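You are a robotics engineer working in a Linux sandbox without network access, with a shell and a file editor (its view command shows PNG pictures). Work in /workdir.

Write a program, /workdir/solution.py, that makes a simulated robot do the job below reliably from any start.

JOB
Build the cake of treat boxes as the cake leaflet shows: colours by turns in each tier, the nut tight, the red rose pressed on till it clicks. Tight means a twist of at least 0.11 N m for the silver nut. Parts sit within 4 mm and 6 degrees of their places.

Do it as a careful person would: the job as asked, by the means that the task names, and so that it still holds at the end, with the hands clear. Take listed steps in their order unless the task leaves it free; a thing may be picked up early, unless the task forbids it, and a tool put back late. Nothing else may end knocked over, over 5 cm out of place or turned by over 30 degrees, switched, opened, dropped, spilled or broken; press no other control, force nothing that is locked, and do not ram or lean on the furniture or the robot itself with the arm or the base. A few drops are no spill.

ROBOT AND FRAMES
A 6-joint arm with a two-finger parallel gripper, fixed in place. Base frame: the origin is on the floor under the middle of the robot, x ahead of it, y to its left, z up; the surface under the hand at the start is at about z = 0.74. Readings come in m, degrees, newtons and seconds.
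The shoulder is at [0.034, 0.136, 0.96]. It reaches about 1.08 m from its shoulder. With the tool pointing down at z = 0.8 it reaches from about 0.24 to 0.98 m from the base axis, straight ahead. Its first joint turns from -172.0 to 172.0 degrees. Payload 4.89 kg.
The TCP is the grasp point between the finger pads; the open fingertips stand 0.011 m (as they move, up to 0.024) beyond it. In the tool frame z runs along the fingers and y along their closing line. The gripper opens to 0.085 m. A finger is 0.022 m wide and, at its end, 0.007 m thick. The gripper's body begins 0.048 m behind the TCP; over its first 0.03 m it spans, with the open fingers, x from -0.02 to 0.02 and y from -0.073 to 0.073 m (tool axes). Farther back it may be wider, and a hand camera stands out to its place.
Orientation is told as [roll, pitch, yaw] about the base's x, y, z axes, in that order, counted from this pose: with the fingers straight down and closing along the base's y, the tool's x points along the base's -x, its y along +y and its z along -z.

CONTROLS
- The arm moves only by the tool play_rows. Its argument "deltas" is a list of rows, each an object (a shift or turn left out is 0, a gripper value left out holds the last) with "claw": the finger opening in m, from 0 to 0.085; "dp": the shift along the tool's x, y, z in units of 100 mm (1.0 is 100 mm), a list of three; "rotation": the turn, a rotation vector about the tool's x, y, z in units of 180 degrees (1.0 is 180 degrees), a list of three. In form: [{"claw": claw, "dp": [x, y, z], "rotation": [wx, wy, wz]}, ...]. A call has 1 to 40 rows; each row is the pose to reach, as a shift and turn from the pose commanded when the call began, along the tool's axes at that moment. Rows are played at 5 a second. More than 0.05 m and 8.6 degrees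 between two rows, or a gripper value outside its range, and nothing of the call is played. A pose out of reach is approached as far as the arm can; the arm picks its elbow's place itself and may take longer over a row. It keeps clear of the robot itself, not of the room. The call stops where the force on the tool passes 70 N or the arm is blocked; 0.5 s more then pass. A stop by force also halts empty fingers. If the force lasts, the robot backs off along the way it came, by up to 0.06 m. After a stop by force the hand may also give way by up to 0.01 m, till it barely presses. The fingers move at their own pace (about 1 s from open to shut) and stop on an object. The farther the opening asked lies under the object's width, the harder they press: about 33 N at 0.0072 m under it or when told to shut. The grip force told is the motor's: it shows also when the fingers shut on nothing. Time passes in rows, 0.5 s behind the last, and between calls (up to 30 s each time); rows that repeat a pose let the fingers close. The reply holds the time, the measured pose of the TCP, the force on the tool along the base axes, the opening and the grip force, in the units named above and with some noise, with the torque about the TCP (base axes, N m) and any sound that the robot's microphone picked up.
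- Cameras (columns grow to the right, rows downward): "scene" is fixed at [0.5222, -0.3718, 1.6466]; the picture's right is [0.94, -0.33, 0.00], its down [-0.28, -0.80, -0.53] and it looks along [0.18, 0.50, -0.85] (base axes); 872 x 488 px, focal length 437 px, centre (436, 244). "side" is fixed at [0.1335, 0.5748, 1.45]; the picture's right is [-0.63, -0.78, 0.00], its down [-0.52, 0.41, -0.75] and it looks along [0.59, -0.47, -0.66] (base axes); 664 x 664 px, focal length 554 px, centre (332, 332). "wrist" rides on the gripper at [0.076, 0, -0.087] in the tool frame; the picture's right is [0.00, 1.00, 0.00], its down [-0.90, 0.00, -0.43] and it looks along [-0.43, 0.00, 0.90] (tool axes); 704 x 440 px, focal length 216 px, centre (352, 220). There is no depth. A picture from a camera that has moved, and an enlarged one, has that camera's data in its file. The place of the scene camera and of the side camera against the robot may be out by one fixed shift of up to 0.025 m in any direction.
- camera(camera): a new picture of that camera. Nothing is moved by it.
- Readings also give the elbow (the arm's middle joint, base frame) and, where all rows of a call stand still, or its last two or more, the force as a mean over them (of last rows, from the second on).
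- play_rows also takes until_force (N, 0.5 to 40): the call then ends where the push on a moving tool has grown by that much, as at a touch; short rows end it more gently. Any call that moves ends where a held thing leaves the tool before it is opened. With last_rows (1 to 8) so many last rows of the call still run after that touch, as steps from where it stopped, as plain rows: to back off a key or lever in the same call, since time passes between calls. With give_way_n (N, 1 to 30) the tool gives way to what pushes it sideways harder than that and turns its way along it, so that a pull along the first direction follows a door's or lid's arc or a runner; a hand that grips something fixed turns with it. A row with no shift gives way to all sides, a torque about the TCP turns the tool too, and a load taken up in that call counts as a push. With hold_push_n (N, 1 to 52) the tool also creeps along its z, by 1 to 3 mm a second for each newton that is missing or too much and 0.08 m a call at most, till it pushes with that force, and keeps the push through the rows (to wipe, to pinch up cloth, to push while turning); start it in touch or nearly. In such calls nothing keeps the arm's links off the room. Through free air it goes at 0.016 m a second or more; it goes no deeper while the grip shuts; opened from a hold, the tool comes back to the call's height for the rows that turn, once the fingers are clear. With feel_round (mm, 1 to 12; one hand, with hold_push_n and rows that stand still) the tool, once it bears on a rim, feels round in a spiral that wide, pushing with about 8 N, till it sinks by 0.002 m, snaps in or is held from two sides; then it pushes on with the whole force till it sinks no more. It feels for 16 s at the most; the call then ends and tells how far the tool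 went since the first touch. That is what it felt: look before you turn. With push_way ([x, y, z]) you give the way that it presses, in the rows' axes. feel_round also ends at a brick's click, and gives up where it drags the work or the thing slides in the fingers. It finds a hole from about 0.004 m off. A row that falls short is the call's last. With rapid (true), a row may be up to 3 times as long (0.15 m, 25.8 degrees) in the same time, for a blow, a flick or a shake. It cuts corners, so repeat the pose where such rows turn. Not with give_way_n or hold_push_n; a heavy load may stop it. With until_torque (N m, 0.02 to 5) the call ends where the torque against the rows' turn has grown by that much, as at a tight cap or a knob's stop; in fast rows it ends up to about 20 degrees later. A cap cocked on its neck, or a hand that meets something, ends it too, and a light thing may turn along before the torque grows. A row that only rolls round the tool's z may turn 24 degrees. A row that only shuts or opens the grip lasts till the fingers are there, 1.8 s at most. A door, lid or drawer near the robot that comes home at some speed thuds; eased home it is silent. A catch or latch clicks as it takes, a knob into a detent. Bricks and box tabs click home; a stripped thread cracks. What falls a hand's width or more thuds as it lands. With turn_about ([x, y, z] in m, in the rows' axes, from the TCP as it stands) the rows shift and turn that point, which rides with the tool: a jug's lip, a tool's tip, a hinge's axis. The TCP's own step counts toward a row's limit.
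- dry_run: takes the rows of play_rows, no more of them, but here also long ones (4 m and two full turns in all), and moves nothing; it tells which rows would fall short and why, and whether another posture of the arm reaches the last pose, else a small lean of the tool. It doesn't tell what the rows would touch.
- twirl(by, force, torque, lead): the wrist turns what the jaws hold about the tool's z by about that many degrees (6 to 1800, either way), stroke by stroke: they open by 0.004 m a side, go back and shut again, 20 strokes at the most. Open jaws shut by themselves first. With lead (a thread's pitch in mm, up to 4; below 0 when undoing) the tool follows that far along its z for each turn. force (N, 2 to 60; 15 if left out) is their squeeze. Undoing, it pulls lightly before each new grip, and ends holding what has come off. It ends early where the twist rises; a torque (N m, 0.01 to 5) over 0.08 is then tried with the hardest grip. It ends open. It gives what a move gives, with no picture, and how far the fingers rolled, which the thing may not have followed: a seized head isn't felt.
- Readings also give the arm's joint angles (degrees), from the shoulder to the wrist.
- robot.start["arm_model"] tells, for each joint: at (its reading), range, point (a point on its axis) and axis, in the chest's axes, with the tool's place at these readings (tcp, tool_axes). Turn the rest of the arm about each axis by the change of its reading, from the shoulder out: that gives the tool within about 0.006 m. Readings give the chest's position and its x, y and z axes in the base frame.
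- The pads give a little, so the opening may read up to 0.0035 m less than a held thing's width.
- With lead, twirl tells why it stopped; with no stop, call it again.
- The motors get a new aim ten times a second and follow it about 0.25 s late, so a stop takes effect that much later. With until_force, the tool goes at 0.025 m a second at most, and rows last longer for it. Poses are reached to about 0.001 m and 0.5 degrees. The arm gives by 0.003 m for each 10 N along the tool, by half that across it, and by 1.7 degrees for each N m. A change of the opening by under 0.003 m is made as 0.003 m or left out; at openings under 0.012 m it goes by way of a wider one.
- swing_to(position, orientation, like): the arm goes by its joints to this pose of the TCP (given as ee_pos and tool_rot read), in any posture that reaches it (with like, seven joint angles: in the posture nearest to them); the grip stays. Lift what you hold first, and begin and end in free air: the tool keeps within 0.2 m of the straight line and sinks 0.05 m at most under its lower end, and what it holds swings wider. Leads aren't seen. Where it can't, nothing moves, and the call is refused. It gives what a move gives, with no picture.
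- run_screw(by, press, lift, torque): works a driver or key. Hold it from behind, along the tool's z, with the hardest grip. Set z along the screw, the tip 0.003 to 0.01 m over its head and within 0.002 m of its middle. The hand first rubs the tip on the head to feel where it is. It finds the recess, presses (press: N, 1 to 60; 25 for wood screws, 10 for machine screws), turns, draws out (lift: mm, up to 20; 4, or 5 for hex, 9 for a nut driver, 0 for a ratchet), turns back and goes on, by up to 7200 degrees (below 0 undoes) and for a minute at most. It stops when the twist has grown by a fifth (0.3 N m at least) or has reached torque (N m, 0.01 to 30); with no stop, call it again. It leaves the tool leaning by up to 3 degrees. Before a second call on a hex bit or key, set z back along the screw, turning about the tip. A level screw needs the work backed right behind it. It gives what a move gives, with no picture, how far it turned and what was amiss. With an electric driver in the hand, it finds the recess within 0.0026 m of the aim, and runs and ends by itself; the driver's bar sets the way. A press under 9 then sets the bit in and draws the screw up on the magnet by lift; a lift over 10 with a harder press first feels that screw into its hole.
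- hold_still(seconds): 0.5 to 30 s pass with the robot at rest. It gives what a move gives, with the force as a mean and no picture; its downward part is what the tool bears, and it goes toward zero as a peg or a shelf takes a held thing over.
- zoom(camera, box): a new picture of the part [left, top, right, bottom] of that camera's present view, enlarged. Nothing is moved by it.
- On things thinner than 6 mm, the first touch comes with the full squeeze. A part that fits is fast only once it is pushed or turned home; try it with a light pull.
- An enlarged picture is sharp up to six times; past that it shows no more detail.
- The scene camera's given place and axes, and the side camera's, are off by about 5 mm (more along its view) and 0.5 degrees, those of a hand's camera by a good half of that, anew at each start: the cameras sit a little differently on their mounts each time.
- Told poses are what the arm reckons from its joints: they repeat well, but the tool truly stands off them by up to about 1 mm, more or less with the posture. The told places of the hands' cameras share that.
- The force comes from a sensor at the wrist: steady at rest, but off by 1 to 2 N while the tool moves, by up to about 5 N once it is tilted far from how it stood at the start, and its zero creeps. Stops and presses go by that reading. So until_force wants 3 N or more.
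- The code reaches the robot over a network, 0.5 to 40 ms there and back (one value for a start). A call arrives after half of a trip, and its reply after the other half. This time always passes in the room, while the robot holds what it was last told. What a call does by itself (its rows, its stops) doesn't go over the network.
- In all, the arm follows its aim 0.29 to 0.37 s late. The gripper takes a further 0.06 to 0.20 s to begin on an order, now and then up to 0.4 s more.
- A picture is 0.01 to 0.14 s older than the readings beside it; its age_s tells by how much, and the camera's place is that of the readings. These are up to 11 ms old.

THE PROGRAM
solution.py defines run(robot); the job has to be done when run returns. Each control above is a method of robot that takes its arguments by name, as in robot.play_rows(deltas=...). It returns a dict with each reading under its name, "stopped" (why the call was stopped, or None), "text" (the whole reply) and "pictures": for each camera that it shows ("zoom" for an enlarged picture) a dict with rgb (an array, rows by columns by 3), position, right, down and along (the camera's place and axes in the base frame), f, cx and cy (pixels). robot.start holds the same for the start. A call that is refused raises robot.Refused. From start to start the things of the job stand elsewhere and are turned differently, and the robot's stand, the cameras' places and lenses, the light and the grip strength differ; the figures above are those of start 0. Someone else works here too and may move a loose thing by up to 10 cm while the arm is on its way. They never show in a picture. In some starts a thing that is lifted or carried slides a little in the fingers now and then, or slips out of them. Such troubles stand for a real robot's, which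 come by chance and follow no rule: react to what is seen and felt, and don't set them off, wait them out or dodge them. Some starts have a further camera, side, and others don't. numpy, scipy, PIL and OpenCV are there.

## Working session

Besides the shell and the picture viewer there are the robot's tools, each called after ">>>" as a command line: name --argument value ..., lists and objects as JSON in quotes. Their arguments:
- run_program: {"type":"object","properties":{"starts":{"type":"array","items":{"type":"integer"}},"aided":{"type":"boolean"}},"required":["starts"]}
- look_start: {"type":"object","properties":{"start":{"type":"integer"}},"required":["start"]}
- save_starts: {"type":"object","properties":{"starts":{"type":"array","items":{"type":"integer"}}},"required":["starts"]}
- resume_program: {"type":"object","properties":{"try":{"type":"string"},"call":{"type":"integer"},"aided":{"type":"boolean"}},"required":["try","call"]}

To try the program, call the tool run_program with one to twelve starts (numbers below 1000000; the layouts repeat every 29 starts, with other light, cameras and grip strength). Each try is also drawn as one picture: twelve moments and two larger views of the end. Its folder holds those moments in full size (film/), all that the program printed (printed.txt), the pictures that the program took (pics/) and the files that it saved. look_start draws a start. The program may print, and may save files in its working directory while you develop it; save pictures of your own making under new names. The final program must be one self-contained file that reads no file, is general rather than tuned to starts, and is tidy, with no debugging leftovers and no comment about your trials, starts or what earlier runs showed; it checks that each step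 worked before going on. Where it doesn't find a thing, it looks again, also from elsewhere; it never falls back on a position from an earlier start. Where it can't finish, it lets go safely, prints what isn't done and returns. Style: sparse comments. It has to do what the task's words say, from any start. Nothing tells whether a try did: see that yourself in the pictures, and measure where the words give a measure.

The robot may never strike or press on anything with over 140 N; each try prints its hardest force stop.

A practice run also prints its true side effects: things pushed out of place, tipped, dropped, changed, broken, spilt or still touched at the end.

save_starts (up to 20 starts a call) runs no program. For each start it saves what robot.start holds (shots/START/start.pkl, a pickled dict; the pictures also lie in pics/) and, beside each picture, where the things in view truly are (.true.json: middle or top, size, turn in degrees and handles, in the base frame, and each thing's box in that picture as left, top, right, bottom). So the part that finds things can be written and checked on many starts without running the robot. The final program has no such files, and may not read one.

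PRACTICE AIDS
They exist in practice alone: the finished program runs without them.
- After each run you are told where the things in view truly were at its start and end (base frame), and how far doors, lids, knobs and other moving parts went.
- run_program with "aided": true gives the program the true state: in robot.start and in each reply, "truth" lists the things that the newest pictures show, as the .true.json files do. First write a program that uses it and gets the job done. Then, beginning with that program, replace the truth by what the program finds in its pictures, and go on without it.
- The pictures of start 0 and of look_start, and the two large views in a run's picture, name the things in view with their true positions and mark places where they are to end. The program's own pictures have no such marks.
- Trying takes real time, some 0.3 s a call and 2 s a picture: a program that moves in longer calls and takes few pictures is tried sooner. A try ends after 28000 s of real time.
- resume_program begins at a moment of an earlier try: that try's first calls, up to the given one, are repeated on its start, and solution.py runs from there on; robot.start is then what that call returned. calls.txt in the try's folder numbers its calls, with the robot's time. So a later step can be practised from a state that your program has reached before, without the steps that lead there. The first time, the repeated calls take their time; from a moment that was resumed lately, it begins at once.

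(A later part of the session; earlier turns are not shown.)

```bash
cd /workdir; ls; ls dev runs; wc -l dev/*.py; cat dev/mk.sh; cat dev/p1_geom.py
```

```text
dev
pics
runs
shots
solution.py
start0
dev:
base0.py
dims.py
dims2.py
dims3.py
exp.py
hook.py
lib.py
mk.sh
mont.py
p1_geom.py
p2_vis.py
p3_arm.py
p4_bench.py
p5_build.py
replay.py
res_nut.py
showlog.py
snaps.py
t_survey.py
tri.py
util.py
x0.pkl

runs:
002_start0
003_start0
004_start0
005_start11
005_start13
005_start14
005_start15
005_start17
005_start2
005_start6
005_start7
006_start0
007_start0
008_start0
009_start0
010_start0
011_start0
012_start0
   32 dev/base0.py
   86 dev/dims.py
   20 dev/dims2.py
   23 dev/dims3.py
   29 dev/exp.py
   41 dev/hook.py
   12 dev/lib.py
   13 dev/mont.py
  250 dev/p1_geom.py
  320 dev/p2_vis.py
  137 dev/p3_arm.py
   79 dev/p4_bench.py
  312 dev/p5_build.py
   48 dev/replay.py
   14 dev/res_nut.py
    6 dev/showlog.py
   16 dev/snaps.py
   31 dev/t_survey.py
   25 dev/tri.py
   17 dev/util.py
 1511 total
cd /workdir && cat dev/p1_geom.py dev/p2_vis.py dev/p3_arm.py dev/p4_bench.py dev/p5_build.py $1 dev/hook.py > solution.py && python3 -c "import solution"
"""Builds the two-tier cake of treat boxes that the leaflet shows.

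Parts are found and measured by fitting their edges to pictures of the hand camera.
Poses are 4 x 4 matrices in the base frame; lengths are in m, angles in radians.
"""
import copy
import functools
import itertools

import cv2
import numpy as np
from numpy.linalg import inv, norm
from scipy.spatial.transform import Rotation

MM = 0.001
DEG = np.pi / 180
X, Y, Z = np.eye(3)


# ---------------------------------------------------------------- poses

def rot(vector):
    return Rotation.from_rotvec(vector).as_matrix()


def rotvec(matrix):
    return Rotation.from_matrix(matrix).as_rotvec()


def frame(p=(0, 0, 0), R=np.eye(3)):
    T = np.eye(4)
    T[:3, :3], T[:3, 3] = R, p
    return T


def apply(T, points):
    return points @ T[:3, :3].T + T[:3, 3]


def shifted(T, by):
    return frame(T[:3, 3] + by, T[:3, :3])


def wrap(angle):
    return (angle + np.pi) % (2 * np.pi) - np.pi


def flat(angle):
    return np.array([np.cos(angle), np.sin(angle), 0.0])


def swing(axis):
    """The smallest turn that takes the vertical to this axis, as a rotation vector."""
    across = np.array([-axis[1], axis[0], 0.0])
    return across * np.arctan2(norm(across), axis[2]) / norm(across) if norm(across) > 1e-9 else np.pi * X * (axis[2] < 0)


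def tilt(T):
    return norm(swing(T[:3, 2]))


def yaw(T):
    level = rot(-swing(T[:3, 2])) @ T[:3, :3]
    return np.arctan2(level[1, 0], level[0, 0])


def apart(A, B):
    return norm(A[:2, 3] - B[:2, 3])


# ---------------------------------------------------------------- shapes

class Prism:
    """A convex prism along z, with sample points on the edges that show in a picture."""

    def __init__(self, outline, low, high, top=0.0, bottom=0.0, sides=0.0, rings=(), creases=True):
        side = np.roll(outline, -1, 0) - outline
        length = norm(side, axis=1)
        along = np.c_[side / length[:, None], np.zeros(len(side))]
        count = len(outline)
        self.normals = np.vstack([np.cross(along, Z), -Z, Z])
        self.offsets = np.r_[(self.normals[:count, :2] * outline).sum(1), -low, high]
        self.corners = np.vstack([np.c_[outline, np.full(count, z)] for z in (low, high)])
        ends = np.r_[0, np.cumsum(length)]
        step = np.clip(ends[-1] / 70, 1.6 * MM, 4.5 * MM)
        rows = []  # point, tangent, the two faces, sharp, weight
        for s in np.arange(step / 2, ends[-1], step):
            k = np.searchsorted(ends, s) - 1
            at = outline[k] + along[k, :2] * (s - ends[k])
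            rows += [[*at, low, *along[k], k, count, creases, bottom],
                     [*at, high, *along[k], k, count + 1, creases, top]]
        for k, z in itertools.product(range(count), np.arange(low + step / 2, high, step)):
            rows.append([*outline[k], z, *Z, k, (k - 1) % count, along[k] @ along[k - 1] < 0.9, sides])
        for radius, upper in rings:
            for a in np.linspace(0, 2 * np.pi, int(np.clip(radius / MM * 1.5, 24, 120)), endpoint=False):
                rows.append([*(radius * flat(a) + Z * (high if upper else low)), *flat(a + np.pi / 2),
                             count + upper, count + upper, 1, 1.0])
        self.samples = np.array([row for row in rows if row[9] > 0], float).reshape(-1, 10)

    def edges(self, eye):
        s = self.samples
        height = self.normals @ eye - self.offsets
        a, b = height[s[:, 6].astype(int)], height[s[:, 7].astype(int)]
        return s[np.where(s[:, 8] > 0, np.maximum(a, b) > 0.07 * norm(eye), a * b < 0)]

    def hides(self, points, eye):
        start = points @ self.normals.T - self.offsets + 0.5 * MM
        rate = (eye - points) @ self.normals.T
        cross = -start / np.where(np.abs(rate) < 1e-12, 1e-12, rate)
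        return np.where(rate < 0, cross, 0).max(1).clip(0) < np.where(rate >= 0, cross, 1).min(1).clip(None, 1)

    def distance(self, points):
        return (points @ self.normals.T - self.offsets).max(1)


def drum(radius, low, high, **drawn):
    angles = np.linspace(0, 2 * np.pi, 96 if radius > 0.03 else 40, endpoint=False)
    return Prism(radius * 1.0005 * np.c_[np.cos(angles), np.sin(angles)], low, high, **drawn)


def block(x, y, z):
    return Prism(np.array([[x[0], y[0]], [x[1], y[0]], [x[1], y[1]], [x[0], y[1]]]), *z)


class Kind:
    """A kind of part. Its origin is on its underside, below the place where it is gripped."""

    def __init__(self, name, solids, patches, width=0.0, grip=0.0, ledge=0.0, trim=(), count=1, orbit=None):
        self.name, self.solids, self.trim, self.count = name, solids, list(trim), count
        self.width, self.grip = width, grip  # the width gripped and the fingertips' height
        self.ledge = ledge  # the fingers stay above this height
        self.orbit = orbit  # a box's origin is this far from the cake's axis; None for round parts
        self.patches = {colour: np.array(rows, float) for colour, rows in patches.items()}  # point, normal
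        self.corners = np.vstack([solid.corners for solid in solids])
        self.surface = np.vstack([self.corners] + [solid.samples[:, :3] for solid in solids])[::2]
        self.height = self.corners[:, 2].max()
        self.middle = (self.corners.min(0) + self.corners.max(0)) / 2
        self.radius = norm(self.corners - self.middle, axis=1).max()

    def edges(self, eye):
        """Points, tangents and weights of the edges seen from eye, in the part's frame."""
        found = []
        for piece in self.solids + self.trim:
            s = piece.edges(eye)
            for other in self.solids:
                if other is not piece and len(s):
                    s = s[~other.hides(s[:, :3], eye)]
            found.append(s)
        s = np.vstack(found)
        return s[:, :3], s[:, 3:6], s[:, 9]

    def hides(self, points, eye):
        return np.any([solid.hides(points, eye) for solid in self.solids], 0)

    def colours(self, eye):
        """For each colour, the points seen from eye that should show it."""
        seen = {}
        for colour, rows in self.patches.items():
            rows = rows[((eye - rows[:, :3]) * rows[:, 3:]).sum(1) > 0.35 * norm(eye)]
            points = rows[:, :3]
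            points = points[~self.hides(points, eye)]
            if len(points):
                seen[colour] = points
        return seen

    def distance(self, points):
        return np.min([solid.distance(points) for solid in self.solids], 0)


def face_patch(radius, z, up=1, count=8):
    return [[*(radius * flat(a) + z * Z), *(up * Z)] for a in np.arange(count) * 2 * np.pi / count]


def wall_patch(radius, *heights):
    return [[*(radius * flat(a) + z * Z), *flat(a)] for a in np.arange(12) * np.pi / 6 for z in heights]


def wedge(name, colour, bloom, slices, outer, high, orbit, handle):
    half = np.pi / slices

    def outline(inset):
        gap, radius, tip = 0.45 * MM + inset, outer - inset, 9.75 * MM + inset
        reach = half - np.arcsin(gap / radius)
        nose = tip * np.tan(half) - gap / np.cos(half)
        arc = [radius * flat(a)[:2] for a in np.linspace(-reach, reach, 15)]
        return np.array([[tip, -nose], *arc, [tip, nose]]) - [orbit, 0]

    body = Prism(outline(0.35 * MM), 0, high - 0.2 * MM, bottom=0.4, sides=0.4)
    lid = Prism(outline(0), high - 5 * MM, high, top=1.0)
    ribbon = Prism(outline(0.1 * MM), 0.3 * high, 0.3 * high + 6 * MM, top=0.3, bottom=0.3)
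    ribbon.samples[:, 7] = ribbon.samples[:, 6]
    grid = np.array([[x, y, high - 2.5 * MM] for x in np.arange(-orbit, outer - orbit, outer / 14)
                     for y in np.arange(-5, 6) * outer / 14])
    grid = grid[(grid @ lid.normals[:-2].T - lid.offsets[:-2]).max(1) < -3 * MM]
    skin = [[x, y, high, *Z] for x, y, _ in grid if np.hypot(x, y) > handle + 3 * MM]
    skin += [[x, y, 0, *-Z] for x, y, _ in grid[::2]]
    for *at, _, face, _, _, _ in lid.samples[::4, [0, 1, 2, 6, 7, 8, 9]]:
        skin += [[*at, z * high, *lid.normals[int(face)]] for z in (0.15, 0.75)]
    marks = face_patch(0.4 * handle, high + 15 * MM, count=5) + wall_patch(handle, high + 7 * MM)
    return Kind(name, [body, lid, drum(handle, high, high + 15 * MM)], {colour: skin, bloom: marks},
                2 * handle, high + 2 * MM, high, [ribbon], slices // 2, orbit)


FLOOR, RIM, ROD_TOP, SMALL_FLOOR = 26 * MM, 32 * MM, 144 * MM, 3 * MM

STAND = Kind("large plate", [drum(88.05 * MM, 22.5 * MM, RIM, top=1.0, bottom=0.3, rings=[(83.95 * MM, True)]),
                             drum(3 * MM, FLOOR, ROD_TOP, sides=2.0), drum(60 * MM, 0, 22.5 * MM)],
             {"white": face_patch(70 * MM, RIM, count=16) + face_patch(40 * MM, RIM)})
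OUTLINE = Kind("large plate", [drum(88.2 * MM, 22.5 * MM, RIM, top=1.0, bottom=1.0, creases=False)], {})
COLUMN = Kind("column", [drum(9 * MM, 0, 43 * MM, top=1.0, bottom=0.5, sides=0.7,
                              rings=[(3.5 * MM, True), (3.5 * MM, False)])],
              {"white": face_patch(6.2 * MM, 43 * MM) + face_patch(6.2 * MM, 0, -1)
               + wall_patch(9 * MM, 6 * MM, 16 * MM, 27 * MM, 37 * MM)}, 18 * MM, 27 * MM)
PLATE = Kind("small plate", [drum(56 * MM, 0, 9 * MM, top=1.0, bottom=0.3, rings=[(53.5 * MM, True)]),
                             drum(9 * MM, 9 * MM, 50 * MM, top=0.7, sides=0.3, rings=[(3.5 * MM, True)])],
             {"white": face_patch(42 * MM, 9 * MM, count=12) + face_patch(42 * MM, 0, -1, 12)
              + face_patch(6.2 * MM, 50 * MM)}, 18 * MM, 30 * MM, 9 * MM)
NUT = Kind("silver nut", [drum(11.8 * MM, 2 * MM, 12 * MM, top=1.0, bottom=0.3, sides=0.2, rings=[(3.3 * MM, True)]),
                          drum(6 * MM, 0, 2 * MM)],
           {"steel": face_patch(7.5 * MM, 12 * MM) + face_patch(7.5 * MM, 0, -1)}, 23.6 * MM, 2 * MM)
ROSE = Kind("red rose", [drum(14 * MM, 0, 11 * MM, top=1.0, bottom=1.0, sides=1.0),
                         drum(14.2 * MM, 11 * MM, 28 * MM, top=0.15, sides=0.15)],
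            {"red": face_patch(5 * MM, 28 * MM) + face_patch(10 * MM, 28 * MM) + wall_patch(14.2 * MM, 15 * MM, 21 * MM),
             "leaf": wall_patch(14 * MM, 3 * MM, 6 * MM) + face_patch(9 * MM, 0, -1)}, 28 * MM, 3 * MM)
PINK = wedge("large pink box", "pink", "red", 8, 82.3 * MM, 40 * MM, 68 * MM, 9 * MM)
BLUE = wedge("large blue box", "blue", "ivory", 8, 82.3 * MM, 40 * MM, 68 * MM, 9 * MM)
GREEN = wedge("small green box", "green", "coral", 6, 51.8 * MM, 30 * MM, 39 * MM, 8 * MM)
CREAM = wedge("small cream box", "cream", "navy", 6, 51.8 * MM, 30 * MM, 39 * MM, 8 * MM)

# Ranges of log(red / green) and log(blue / green), counted from the mat's colour.
COLOURS = {"mat": (-0.08, 0.05, -0.05, 0.07), "green": (-0.08, 0.09, -0.07, 0.05), "blue": (0.05, 0.22, 0.25, 0.55),
           "pink": (0.28, 0.75, 0.12, 0.28), "cream": (0.18, 0.33, -0.08, 0.06), "white": (0.1, 0.3, 0.02, 0.17),
           "ivory": (0.15, 0.45, -0.2, 0.17), "steel": (0.09, 0.4, -0.06, 0.18), "red": (0.8, 3.0, 0.0, 0.7),
           "coral": (0.5, 1.5, 0.05, 0.5), "navy": (-0.05, 0.35, 0.33, 1.5), "leaf": (-0.8, 0.0, -0.35, 0.02)}


class Thing:
    def __init__(self, kind, pose, score=1.0):
        self.kind, self.pose, self.score = kind, pose, score

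    @property
    def middle(self):
        return apply(self.pose, self.kind.middle)

    @property
    def corners(self):
        return apply(self.pose, self.kind.corners)

    def distance(self, points):
        return self.kind.distance(apply(inv(self.pose), points))
```

```bash
cd /workdir; cat dev/p2_vis.py
```

```text
# ---------------------------------------------------------------- seeing

MOUNT = frame([76.3 * MM, 0.15 * MM, -86.8 * MM], rot(90 * DEG * Z) @ rot(-25.5 * DEG * X))  # camera in the tool frame
CELL = 1 * MM  # a pixel of a plan
BINS = 8  # edge directions in a plan


def fingertip(opening):
    """How far the fingertips stand beyond the TCP."""
    return np.interp(opening, [0, 0.018, 0.03, 0.05, 0.07, 0.085], [0.024, 0.0243, 0.0235, 0.0212, 0.0163, 0.0111])


def hand_boxes(opening):
    """The fingers and the palm as ranges of x, y and z in the tool frame."""
    tip, y = fingertip(opening), opening / 2
    finger = [((-0.011, 0.011), (y, y + 0.007), (tip - 0.038, tip)),
              ((-0.011, 0.011), (y + 0.005, y + 0.014), (tip - 0.04, tip - 0.013)),
              ((-0.018, 0.018), (y, y + 0.03), (-0.08, tip - 0.04))]
    palm = ((-0.02, 0.02), (-0.07, 0.07), (-0.08, -0.045))
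    return finger + [(x, (-far, -near), z) for x, (near, far), z in finger] + [palm]


@functools.cache
def hand_points(millimetres):
    """Points on the surface of the hand and its camera at this opening."""
    body, camera = ((-0.04, 0.04), (-0.04, 0.04), (-0.29, -0.078)), ((0.04, 0.095), (-0.025, 0.025), (-0.125, -0.072))
    points = []
    for box in np.array(hand_boxes(millimetres * MM) + [body, camera]):
        step = 4 * MM if box[2, 1] > 0 else 10 * MM
        cloud = np.array(list(itertools.product(*[np.linspace(a, b, 2 + int((b - a) / step)) for a, b in box])))
        points.append(cloud[((cloud == box[:, 0]) | (cloud == box[:, 1])).any(1)])
    return np.vstack(points)


def chroma(logs):
    return logs[..., [0, 2]] - logs[..., 1:2]


def likeness(colour, tints):
    """How well these chroma values, counted from the mat's, suit a colour: 0 to 1."""
    low, high = np.array(COLOURS[colour], np.float32).reshape(2, 2).T
    off = np.maximum(np.maximum(low - tints, tints - high), 0)
    return np.exp(-0.5 * (off ** 2).sum(-1) / 0.035 ** 2)


def sample(image, uv):
    uv = uv.astype(np.float32)
    return cv2.remap(image, uv[..., 0], uv[..., 1], cv2.INTER_LINEAR)


class Lens:
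    """What is known of the hand camera: its error on the mount and the colour in which it shows the mat."""

    def __init__(self):
        self.error = np.eye(4)
        self.mat = np.zeros(2, np.float32)


class View:
    """A picture of the hand camera."""

    def __init__(self, picture, opening, lens):
        self.lens, self.f = lens, picture["f"]
        self.centre = np.array([picture["cx"], picture["cy"]]) - 0.5
        axes = np.array([picture["right"], picture["down"], picture["along"]]).T
        self.tool = frame(picture["position"], rot(rotvec(axes))) @ inv(MOUNT)
        self.logs = np.log(cv2.GaussianBlur(np.asarray(picture["rgb"], np.float32), (0, 0), 0.8) + 8)
        self.clear = np.zeros(self.logs.shape[:2], np.float32)
        self.clear[4:-4, 4:-4] = 1
        for box in hand_boxes(opening):
            corners = apply(self.tool, np.array(list(itertools.product(*box))))
            hull = cv2.convexHull(self.project(corners).clip(-9999, 9999).astype(np.int32))
            cv2.fillConvexPoly(self.clear, hull, 0)
            cv2.polylines(self.clear, [hull], True, 0, 1 + int(self.f / 60))

    @property
    def camera(self):
        return self.tool @ self.lens.error @ MOUNT

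    @property
    def eye(self):
        return self.camera[:3, 3]

    def pixels(self, points):
        return points[..., :2] / np.maximum(points[..., 2:], 1e-3) * self.f + self.centre

    def project(self, points):
        return self.pixels(apply(inv(self.camera), points))

    def on_level(self, uv, z):
        rays = np.c_[(uv - self.centre) / self.f, np.ones(len(uv))] @ self.camera[:3, :3].T
        return self.eye + rays * (z - self.eye[2]) / np.minimum(rays[:, 2:], -0.05)

    def shows(self, points, others=()):
        shown = sample(self.clear, self.project(points)[None])[0] > 0.99
        for other in others:
            back = inv(other.pose)
            shown &= ~other.kind.hides(apply(back, points), apply(back, self.eye))
        return shown

    def masked(self):
        """The same view, showing only where the mat is."""
        other = copy.copy(self)
        other.logs = np.dstack([4.8 - likeness("mat", cv2.GaussianBlur(chroma(self.logs), (0, 0), 1) - self.lens.mat)] * 3)
        return other

    def crossings(self, uv, normals, reach):
        """The picture's edges along these normals: offsets in pixels and strengths from 0 to 1."""
        steps = np.arange(-reach - 2, reach + 3)
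        line = uv[:, None] + normals[:, None] * steps[:, None]
        tangents = (normals[:, ::-1] * [1, -1])[:, None]
        profile = sum(sample(self.logs, line + k * tangents) for k in (-1.5, 0, 1.5)) / 3
        # Halfway between the logarithm and plain brightness, so that blur shifts an edge little.
        slope = norm(profile[:, 2:] - profile[:, :-2], axis=2) * np.exp(0.7 * (profile[:, 1:-1].mean(2) - 4.8))
        before, peak, after = slope[:, :-2], slope[:, 1:-1], slope[:, 2:]
        is_peak = (peak >= before) & (peak > after) & (sample(self.clear, line[:, 2:-2]) > 0.99)
        offsets = steps[2:-2] + is_peak * 0.5 * (before - after) / np.minimum(before - 2 * peak + after, -1e-9)
        return offsets, is_peak * peak ** 2 / (peak ** 2 + 0.07 ** 2)


def seen_edges(kind, pose, view, others=()):
    """The part's edges that a view shows, with their pixels and normals."""
    points, tangents, weights = kind.edges(apply(inv(pose), view.eye))
    if len(points):
        shown = view.shows(apply(pose, points), others)
        points, tangents, weights = points[shown], tangents[shown], weights[shown]
    uv = view.project(apply(pose, points))
    run = view.project(apply(pose, points + 1e-4 * tangents)) - uv
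    return points, weights, uv, run[:, ::-1] * [1, -1] / (norm(run, axis=1, keepdims=True) + 1e-12)


def solve(kind, views, state, spread, reach, others=()):
    """Fits the numbers x for which state(x), a part's pose and the camera's error, lays its edges on the pictures'.

    spread is the doubt in each number beforehand, reach how far off an edge may lie.
    """
    x = np.zeros(len(spread))
    for blur in (reach, max(reach / 3, 0.5 * MM), 0.4 * MM):
        pose, error = state(x)
        nudged = [state(x + 1e-5 * e) for e in np.eye(len(x))]
        rows = []
        for view in views:
            view.lens.error = error
            points, weights, uv, normals = seen_edges(kind, pose, view, others)
            if len(points) < 8:
                continue
            pixel = norm(apply(pose, kind.middle) - view.eye) / view.f
            moved = np.array([view.pixels(apply(inv(view.tool @ e @ MOUNT) @ T, points)) for T, e in nudged])
            slopes = ((moved - uv) * normals).sum(2).T * pixel / 1e-5
            offsets, strengths = view.crossings(uv, normals, int(np.ceil(2.2 * blur / pixel)) + 2)
            trust = weights / max(weights.sum(), 40) / (0.06 * MM + 0.1 * pixel) ** 2
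            rows.append((slopes, offsets * pixel, strengths, trust, pixel))
        change = np.zeros(len(x))
        for width in blur * 0.8 ** np.arange(6):
            lhs, rhs = np.diag(spread ** -2.0), -x / spread ** 2
            for slopes, offsets, strengths, trust, pixel in rows:
                near = strengths * np.exp(-0.5 * ((offsets - (slopes @ change)[:, None]) / max(width, 0.8 * pixel)) ** 2)
                total = near.sum(1) + 1e-9
                weighted = slopes.T * trust * total / (total + 0.2)
                lhs, rhs = lhs + weighted @ slopes, rhs + weighted @ ((near * offsets).sum(1) / total)
            change = np.linalg.solve(lhs, rhs)
        x = x + change
    pose, error = state(x)
    for view in views:
        view.lens.error = error
    return pose


def fit(kind, pose, views, shift=3 * MM, rise=2 * MM, lean=5 * DEG, spin=10 * DEG, reach=2 * MM, others=()):
    """The pose near this one that suits the views best."""
    middle = apply(pose, kind.middle)
    error = views[0].lens.error

    def state(x):
        return frame(middle + x[:3], rot(x[3:])) @ shifted(pose, -middle), error

    return solve(kind, views, state, np.array([shift, shift, rise, lean, lean, spin]), reach, others)


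def agreement(kind, pose, views, others=()):
    """How far the views bear out the part's edges and its colours at this pose, each from 0 to 1."""
    edges, weight, colours = 0.0, 0.0, {}
    for view in views:
        points, weights, uv, normals = seen_edges(kind, pose, view, others)
        if len(points) < 8:
            continue
        pixel = norm(apply(pose, kind.middle) - view.eye) / view.f
        slack = max(0.9, (0.8 if kind is ROSE else 0.45) * MM / pixel)
        offsets, strengths = view.crossings(uv, normals, int(2 * slack) + 2)
        edges += weights @ (np.sqrt(strengths) * np.exp(-0.5 * (offsets / slack) ** 4)).max(1)
        weight += weights.sum()
        for colour, spots in kind.colours(apply(inv(pose), view.eye)).items():
            spots = apply(pose, spots)
            tints = chroma(sample(view.logs, view.project(spots)[None])[0]) - view.lens.mat
            colours.setdefault(colour, []).extend(likeness(colour, tints)[view.shows(spots, others)])
    means = [np.mean(values) for values in colours.values() if len(values)]
    return edges / max(weight, 15), np.prod(np.add(means, 0.02)) ** (1 / len(means)) if means else 0.0


class Plan:
    """A view redrawn as seen from straight above, for trying many poses at once."""

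    def __init__(self, view, low, high, level):
        self.view, self.low, self.level = view, np.asarray(low), level
        x, y = np.meshgrid(*[np.arange(a, b, CELL) for a, b in zip(low, high)], indexing="ij")
        uv = view.project(np.dstack([x, y, np.full_like(x, level)]))
        shrink = CELL * view.f / norm(np.r_[np.add(low, high) / 2, level] - view.eye)
        logs = sample(cv2.GaussianBlur(view.logs, (0, 0), max(0.3, 0.45 * shrink)), uv)
        self.clear = cv2.erode((sample(view.clear, uv) > 0.99).astype(np.float32), np.ones((3, 3)), borderValue=0)
        self.tints = chroma(logs) - view.lens.mat
        bright = cv2.GaussianBlur(logs[..., 1], (0, 0), 1.5)
        paler = np.clip((bright - cv2.morphologyEx(bright, cv2.MORPH_OPEN, np.ones((55, 55)))) / 0.12 - 1, 0, 1)
        self.maps = {"green": likeness("green", self.tints) * paler * self.clear}
        dx, dy = np.gradient(logs, axis=(0, 1))
        slopes = [norm(dx * np.cos(a) + dy * np.sin(a), axis=2) for a in np.arange(BINS) * np.pi / BINS]
        edges = []
        for k in range(BINS):
            clean = np.maximum(slopes[k] - 1.2 * slopes[k - BINS // 2], 0).astype(np.float32)
            edges.append(cv2.GaussianBlur(clean ** 2 / (clean ** 2 + 0.04 ** 2) * self.clear, (0, 0), 0.9))
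        self.edges = np.array(edges)

    def colour(self, name):
        if name not in self.maps:
            self.maps[name] = likeness(name, self.tints) * self.clear
        return self.maps[name]

    def index(self, places, points):
        """The flat pixel indices of these points when they are shifted to each of the places."""
        eye = self.view.eye
        scale = ((eye[2] - self.level) / (eye[2] - points[:, 2]) / CELL).astype(np.float32)
        rest = ((eye[:2] - self.low) / CELL + points[:, :2] * scale[:, None] + 0.5).astype(np.float32)
        places = (places - eye[:2]).astype(np.float32)
        i, j = [(places[:, k, None] * scale + rest[:, k]).astype(np.int32).clip(0, self.clear.shape[k] - 1) for k in (0, 1)]
        return i * self.clear.shape[1] + j

    def propose(self, kind, places, rests, most):
        """The likeliest poses of a part with its middle over one of the places, lying as one of rests does."""
        level = (apply(rests[0], kind.middle)[2] + apply(rests[0], kind.corners)[:, 2].max()) / 2
        for name, size in zip(kind.colours(apply(inv(rests[0]), 100 * Z)), (1, int(2 * kind.radius / CELL))):
            near = cv2.dilate(cv2.blur(self.colour(name), (7, 7)), np.ones((size + 12, size + 12)))
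            places = places[near.ravel()[self.index(places, level * Z[None])[:, 0]] > 0.3]
        if not len(places):
            return []
        rests = [shifted(rest, -apply(rest, kind.middle) * [1, 1, 0]) for rest in rests]
        scores = np.zeros((len(rests), len(places)), np.float32)
        for score, rest in zip(scores, rests):
            eye = apply(inv(rest), 100 * Z)
            suits = [self.colour(name).ravel()[self.index(places, apply(rest, spots))].mean(1) + 0.02
                     for name, spots in kind.colours(eye).items()]
            suits = np.prod(suits, 0) ** (1 / max(len(suits), 1)) * np.ones(len(places))
            hopeful = suits > 0.35
            points, tangents, weights = kind.edges(eye)
            run = tangents @ rest[:3, :3].T
            bins = np.round((np.arctan2(run[:, 1], run[:, 0]) + np.pi / 2) / np.pi * BINS).astype(int) % BINS
            found = self.edges.ravel()[self.index(places[hopeful], apply(rest, points)) + bins * self.clear.size]
            score[hopeful] = suits[hopeful] * (found @ weights) / weights.sum()
        proposals = []
        while len(proposals) < most and scores.max() > 0.12:
            k, n = np.unravel_index(scores.argmax(), scores.shape)
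            proposals.append(Thing(kind, shifted(rests[k], [*places[n], 0]), scores[k, n]))
            scores[:, norm(places - places[n], axis=1) < 0.012 + 0.3 * kind.radius] = 0
        return proposals


def grid(low, high, step=2 * MM):
    return np.dstack(np.meshgrid(*[np.arange(a, b, step) for a, b in zip(low, high)])).reshape(-1, 2)


def upright(kind, level):
    turns = np.arange(0, 360, 7.5) * DEG if kind.orbit else [0]
    return [frame(level * Z, rot(a * Z)) for a in turns]


def lying(kind, level):
    """The poses of a part that lies on its side."""
    if kind.orbit:
        sides = [rot(swing(-normal)).T for normal in kind.solids[0].normals[[0, -4]]]
    else:
        sides = [rot(90 * DEG * Y)] * (kind in (COLUMN, ROSE))
    poses = [frame(R=rot(a * DEG * Z) @ side) for side in sides for a in np.arange(0, 180 if kind is COLUMN else 360, 7.5)]
    return [shifted(pose, (level - apply(pose, kind.corners)[:, 2].min()) * Z) for pose in poses]


def overlap(thing, others):
    """Whether the part would fill room that one of the others takes up."""
    inner = apply(thing.pose, thing.kind.middle + 0.55 * (thing.kind.corners[::5] - thing.kind.middle))
    return any(other.distance(inner).min() < 0 for other in others if apart(other.pose, thing.pose) < 0.16)


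def search(kind, plans, places, level, known, most, views=None, guesses=()):
    """The parts of this kind that the plans show over these places, the surest first."""
    views = views or [plan.view for plan in plans]
    guesses = list(guesses)
    for plan, rests in itertools.product(plans, (upright(kind, level), lying(kind, level))):
        guesses += [thing.pose for thing in plan.propose(kind, places, rests, most + 2)] if rests else []
    candidates = []
    for guess in guesses:
        if overlap(Thing(kind, guess), known):
            continue
        others = [other for other in known if apart(other.pose, guess) < 0.2]
        for lean, rise, reach in ((0.01 * DEG, 0.3 * MM, 1.5 * MM), (12 * DEG, 5 * MM, 4 * MM)):
            pose = fit(kind, guess, views, rise=rise, lean=lean, reach=reach, others=others)
            candidates.append(Thing(kind, pose, np.prod(agreement(kind, pose, views, others)) - 0.2 * lean))
    found = []
    for thing in sorted(candidates, key=lambda thing: -thing.score):
        if not overlap(thing, known + found):
            found.append(thing)
    return found


def calibrate(pose, views, rise):
    """Finds the camera's error on its mount, and the large plate's pose, from views of the plate from several sides."""
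    spread = np.array([5 * MM, 5 * MM, rise] + [5 * MM] * 3 + [0.3 * DEG] * 3)
    for kind, seen, reach in ((OUTLINE, [view.masked() for view in views], 8 * MM), (STAND, views, 1 * MM)):
        camera = views[0].lens.error @ MOUNT
        pose = solve(kind, seen, lambda x: (shifted(pose, x[:3]), camera @ frame(x[3:6], rot(x[6:])) @ inv(MOUNT)),
                     spread, reach)
    return pose
```

```bash
cd /workdir; cat dev/p3_arm.py dev/p4_bench.py
```

```text
# ---------------------------------------------------------------- moving

DOWN = np.diag([-1.0, 1.0, -1.0])


def hand(heading=0.0, lean=0.0):
    """The tool's axes with the camera looking toward heading and the fingers leaning that way."""
    return rot(heading * Z) @ rot(-lean * Y) @ DOWN


def heading_of(T):
    return yaw(frame(R=T[:3, :3] @ DOWN))


class Trouble(Exception):
    """A step did not go as planned."""


class Arm:
    def __init__(self, robot):
        self.robot, self.lens = robot, Lens()
        self.biases = [np.zeros(6)]  # the hand camera's account of the tool's pose less the readings'
        self.read(robot.start)
        model = robot.start["arm_model"]
        joints = np.array(model["point"]) + robot.start["chest position"]
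        across = np.array(model["axis"][1])
        links = np.diff(joints[[1, 3, 4]], axis=0)
        self.base = np.r_[joints[0, :2], joints[1, 2]]
        self.span = norm(links - np.outer(links @ across, across), axis=1).sum()
        self.offset = (joints[5] - self.base) @ across
        self.wrist = norm(np.cross(joints[6] - joints[5], self.pose[:3, 2]))
        self.length = (self.pose[:3, 3] - joints[5]) @ self.pose[:3, 2]

    def read(self, reply):
        self.told = frame(reply["ee_pos"], Rotation.from_euler("xyz", reply["tool_rot"], degrees=True).as_matrix() @ DOWN)
        bias = np.median(self.biases[-15:], 0)
        self.pose = frame(self.told[:3, 3] + bias[:3], rot(bias[3:]) @ self.told[:3, :3])
        self.opening = reply["width"]
        self.force = np.array(reply["contact_force"])
        self.text = reply.get("text", "")
        return reply.get("stopped")

    def bearing(self, T):
        """The first joint's angle at this pose of the tool."""
        to = T[:3, 3] - self.length * T[:3, 2] - self.base
        return np.arctan2(to[1], to[0]) - np.arcsin(np.clip(self.offset / max(norm(to[:2]), 1e-6), -1, 1))

    def reaches(self, T, spare=0.012):
        """Whether the arm gets there elbow up, within the wrist's range and with the wrist well above the table."""
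        across = flat(self.bearing(T) + np.pi / 2)
        axis = np.cross(across, T[:3, 2])
        if norm(axis) < 0.35:
            return False
        axis /= norm(axis)
        joint = T[:3, 3] - self.length * T[:3, 2] + self.wrist * axis
        to = joint - self.base
        roll = np.arccos(np.clip(axis @ T[:3, 0], -1, 1))
        return 0.22 < norm(to - (to @ across) * across) < self.span - spare and roll < 165 * DEG and joint[2] > 0.87

    def angles(self, T):
        """The tool's lean as a rotation vector, and its heading within the wrist's range."""
        bearing = self.bearing(T)
        return swing(-T[:3, 2]), bearing + wrap(heading_of(T) - bearing)

    def path(self, goals, step):
        poses = [self.pose]
        for goal in goals:
            start = poses[-1]
            (lean0, heading0), (lean1, heading1) = self.angles(start), self.angles(goal)
            tipping, turning = norm(lean1 - lean0), abs(heading1 - heading0)
            turn = np.hypot(tipping, turning) + 0.5 * min(tipping, turning)
            count = int(np.ceil(max(norm(goal[:3, 3] - start[:3, 3]) / step, turn / (7.5 * DEG), 1)))
            for t in np.arange(1, count + 1) / count:
                R = rot(lean0 + t * (lean1 - lean0)) @ hand(heading0 + t * (heading1 - heading0))
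                poses.append(frame(start[:3, 3] + t * (goal[:3, 3] - start[:3, 3]), R))
        return poses[1:]

    def play(self, poses, claw=None, **options):
        """Plays the poses in as many calls as they need; tells why the arm stopped, if it did."""
        while poses:
            rows = []
            for relative in inv(self.pose) @ np.array(poses[:40]):
                turn = rotvec(relative[:3, :3]) / np.pi
                if norm(turn) > 0.94:
                    break
                rows.append({"dp": (relative[:3, 3] * 10).tolist(), "rotation": turn.tolist()})
            if claw is not None:
                rows[0]["claw"] = float(claw)
            stopped = self.read(self.robot.play_rows(deltas=rows, **options))
            if stopped:
                return stopped
            poses, claw = poses[len(rows):], None

    def go(self, *goals, claw=None, step=0.04):
        """Moves through free air by way of the goals."""
        stopped = self.play(self.path(goals + goals[-1:], step), claw)
        if stopped:
            raise Trouble(f"the arm was stopped: {stopped}")

    def feel(self, *goals, step=4 * MM, force=4):
        """Moves slowly by way of the goals; tells whether it got there without touching anything."""
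        return not self.play(self.path(goals, step), until_force=force)

    def grip(self, opening):
        self.read(self.robot.play_rows(deltas=[{"claw": float(opening)}]))

    def look(self, points=None, margin=6 * MM):
        """A picture of the hand camera, enlarged to frame these points if there are any."""
        if points is None:
            picture = self.robot.camera(camera="wrist")["pictures"]["wrist"]
        else:
            whole = self.robot.start["pictures"]["wrist"]
            extent = np.array(whole["rgb"].shape[1::-1], float)
            at = apply(inv(self.pose @ self.lens.error @ MOUNT), np.atleast_2d(points))
            scale = whole["f"] / np.maximum(at[:, 2:], 0.03)
            low = ((at[:, :2] - margin) * scale + extent / 2).min(0).clip(0, extent)
            high = ((at[:, :2] + margin) * scale + extent / 2).max(0).clip(0, extent)
            half = extent / 2 * np.clip(((high - low) / extent).max(), 1 / 6, 1)
            centre = np.clip((low + high) / 2, half, extent - half)
            box = [int(v) for v in np.r_[centre - half, centre + half]]
            picture = self.robot.zoom(camera="wrist", box=box)["pictures"]["zoom"]
        view = View(picture, self.opening, self.lens)
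        self.biases.append(np.r_[view.tool[:3, 3] - self.told[:3, 3], rotvec(view.tool[:3, :3] @ self.told[:3, :3].T)])
        self.pose = view.tool
        return view

    def vantage(self, point, distance, heading=0.0, lean=0.0, ahead=0.0):
        """A pose whose camera sees the point from this distance, that angle ahead of the tool's axis."""
        outward = flat(self.bearing(frame(point, DOWN)) + np.pi / 2)
        for extra, turn in itertools.product(np.arange(0, 50, 5) * DEG, (0, 25 * DEG, -25 * DEG)):
            R = rot(-extra * outward) @ hand(heading + turn, lean)
            T = frame(point - R @ (MOUNT[:3, 3] + distance * np.array([-np.sin(ahead), 0, np.cos(ahead)])), R)
            if self.reaches(T, 0.02):
                return T
        raise Trouble("a place to look from is out of reach")


# ---------------------------------------------------------------- the bench

MAT_HEIGHT, MAT_THICKNESS = 0.75, 10 * MM
PARTS = (PLATE, PINK, BLUE, CREAM, GREEN, ROSE, COLUMN, NUT)


def mat_colour(view):
    """The chroma of the largest greenish area in a view."""
    tints = cv2.GaussianBlur(chroma(view.logs), (0, 0), 1)
    greenish = (view.clear > 0) & (view.logs[..., 1] > 4) & (tints[..., 0] < -0.05)
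    count, labels, stats, _ = cv2.connectedComponentsWithStats(cv2.erode(greenish.astype(np.uint8), np.ones((3, 3))))
    return np.median(tints[labels == 1 + stats[1:, cv2.CC_STAT_AREA].argmax()], 0) if count > 1 else view.lens.mat


def mat_corners(views, stand):
    x, y = [stand[k, 3] + np.arange(-reach, reach, 2 * MM) for k, reach in enumerate((0.35, 0.55))]
    points = np.dstack([*np.meshgrid(x, y, indexing="ij"), np.full((len(x), len(y)), stand[2, 3])])
    mat = np.zeros(points.shape[:2], bool)
    for view in views:
        uv = view.project(points)
        mat |= (likeness("mat", chroma(sample(view.logs, uv)) - view.lens.mat) > 0.5) & (sample(view.clear, uv) > 0.99)
    x, y = x[mat.sum(1) > 0.4 * mat.sum(1).max()], y[mat.sum(0) > 0.4 * mat.sum(0).max()]
    return np.array([x[0], y[0]]) - MM, np.array([x[-1], y[-1]]) + MM


class Bench:
    """What stands where: the mat, the cake so far and the loose parts."""

    def __init__(self, stand, low, high):
        self.stand, self.low, self.high, self.level = Thing(STAND, stand), low, high, stand[2, 3]
        self.built, self.loose = [], []
        batten = Kind("batten", [block((low[0], high[0]), (-0.01, 0.01), (-0.01, 0.015))], {})
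        leaflet = Kind("leaflet", [block((0, 0.2), (-0.22, 0.22), (-0.1, 0))], {})
        self.fixed = [Thing(batten, frame([0, y, self.level])) for y in (low[1] - 0.01, high[1] + 0.01)]
        self.fixed.append(Thing(leaflet, frame([high[0], stand[1, 3], self.level - 0.015], rot(-50 * DEG * Y))))

    def things(self, but=None):
        return [thing for thing in [self.stand, *self.built, *self.loose] if thing is not but]

    def around(self, pose, but=None):
        return [thing for thing in self.things(but) if apart(thing.pose, pose) < 0.12 + thing.kind.radius]

    def on_mat(self, points):
        return ((points[..., :2] > self.low) & (points[..., :2] < self.high)).all(-1)

    def clearance(self, points, but=None, enough=0.012):
        """How far these points stay from everything; below zero where they come too near the ground."""
        if (points[:, 2] - self.level + MAT_THICKNESS * ~self.on_mat(points)).min() < 0.8 * MM:
            return -1.0
        gap = enough
        for thing in self.things(but) + self.fixed:
            near = points[norm(points - thing.middle, axis=1) < thing.kind.radius + gap]
            if len(near):
                gap = min(gap, thing.distance(near).min())
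        return gap

    def on_cake(self, height, angle=0.0, radius=0.0):
        return frame(self.stand.pose[:3, 3] + radius * flat(angle) + height * Z, rot(angle * Z))

    def move_cake(self, stand):
        by = (stand - self.stand.pose)[:3, 3]
        for thing in [self.stand, *self.built]:
            thing.pose = shifted(thing.pose, by)

    def take_stock(self, views):
        """Lists the loose parts that the views show."""
        low, high = self.low - [0.11, 0.04], self.high + [0.04, 0.04]
        plans = []
        for view in views:
            middle = view.on_level(np.array(view.clear.shape[::-1])[None] / 2, self.level)[0, :2]
            plans.append(Plan(view, np.maximum(low, middle - 0.22), np.minimum(high, middle + 0.22), self.level + 0.03))
        self.loose = []
        for kind in PARTS:
            missing = kind.count - sum(thing.kind is kind for thing in self.built)
            if missing:
                found = search(kind, plans, grid(low, high), self.level, self.things(), missing)
                self.loose += [thing for thing in found[:missing] if thing.score > 0.2]
```

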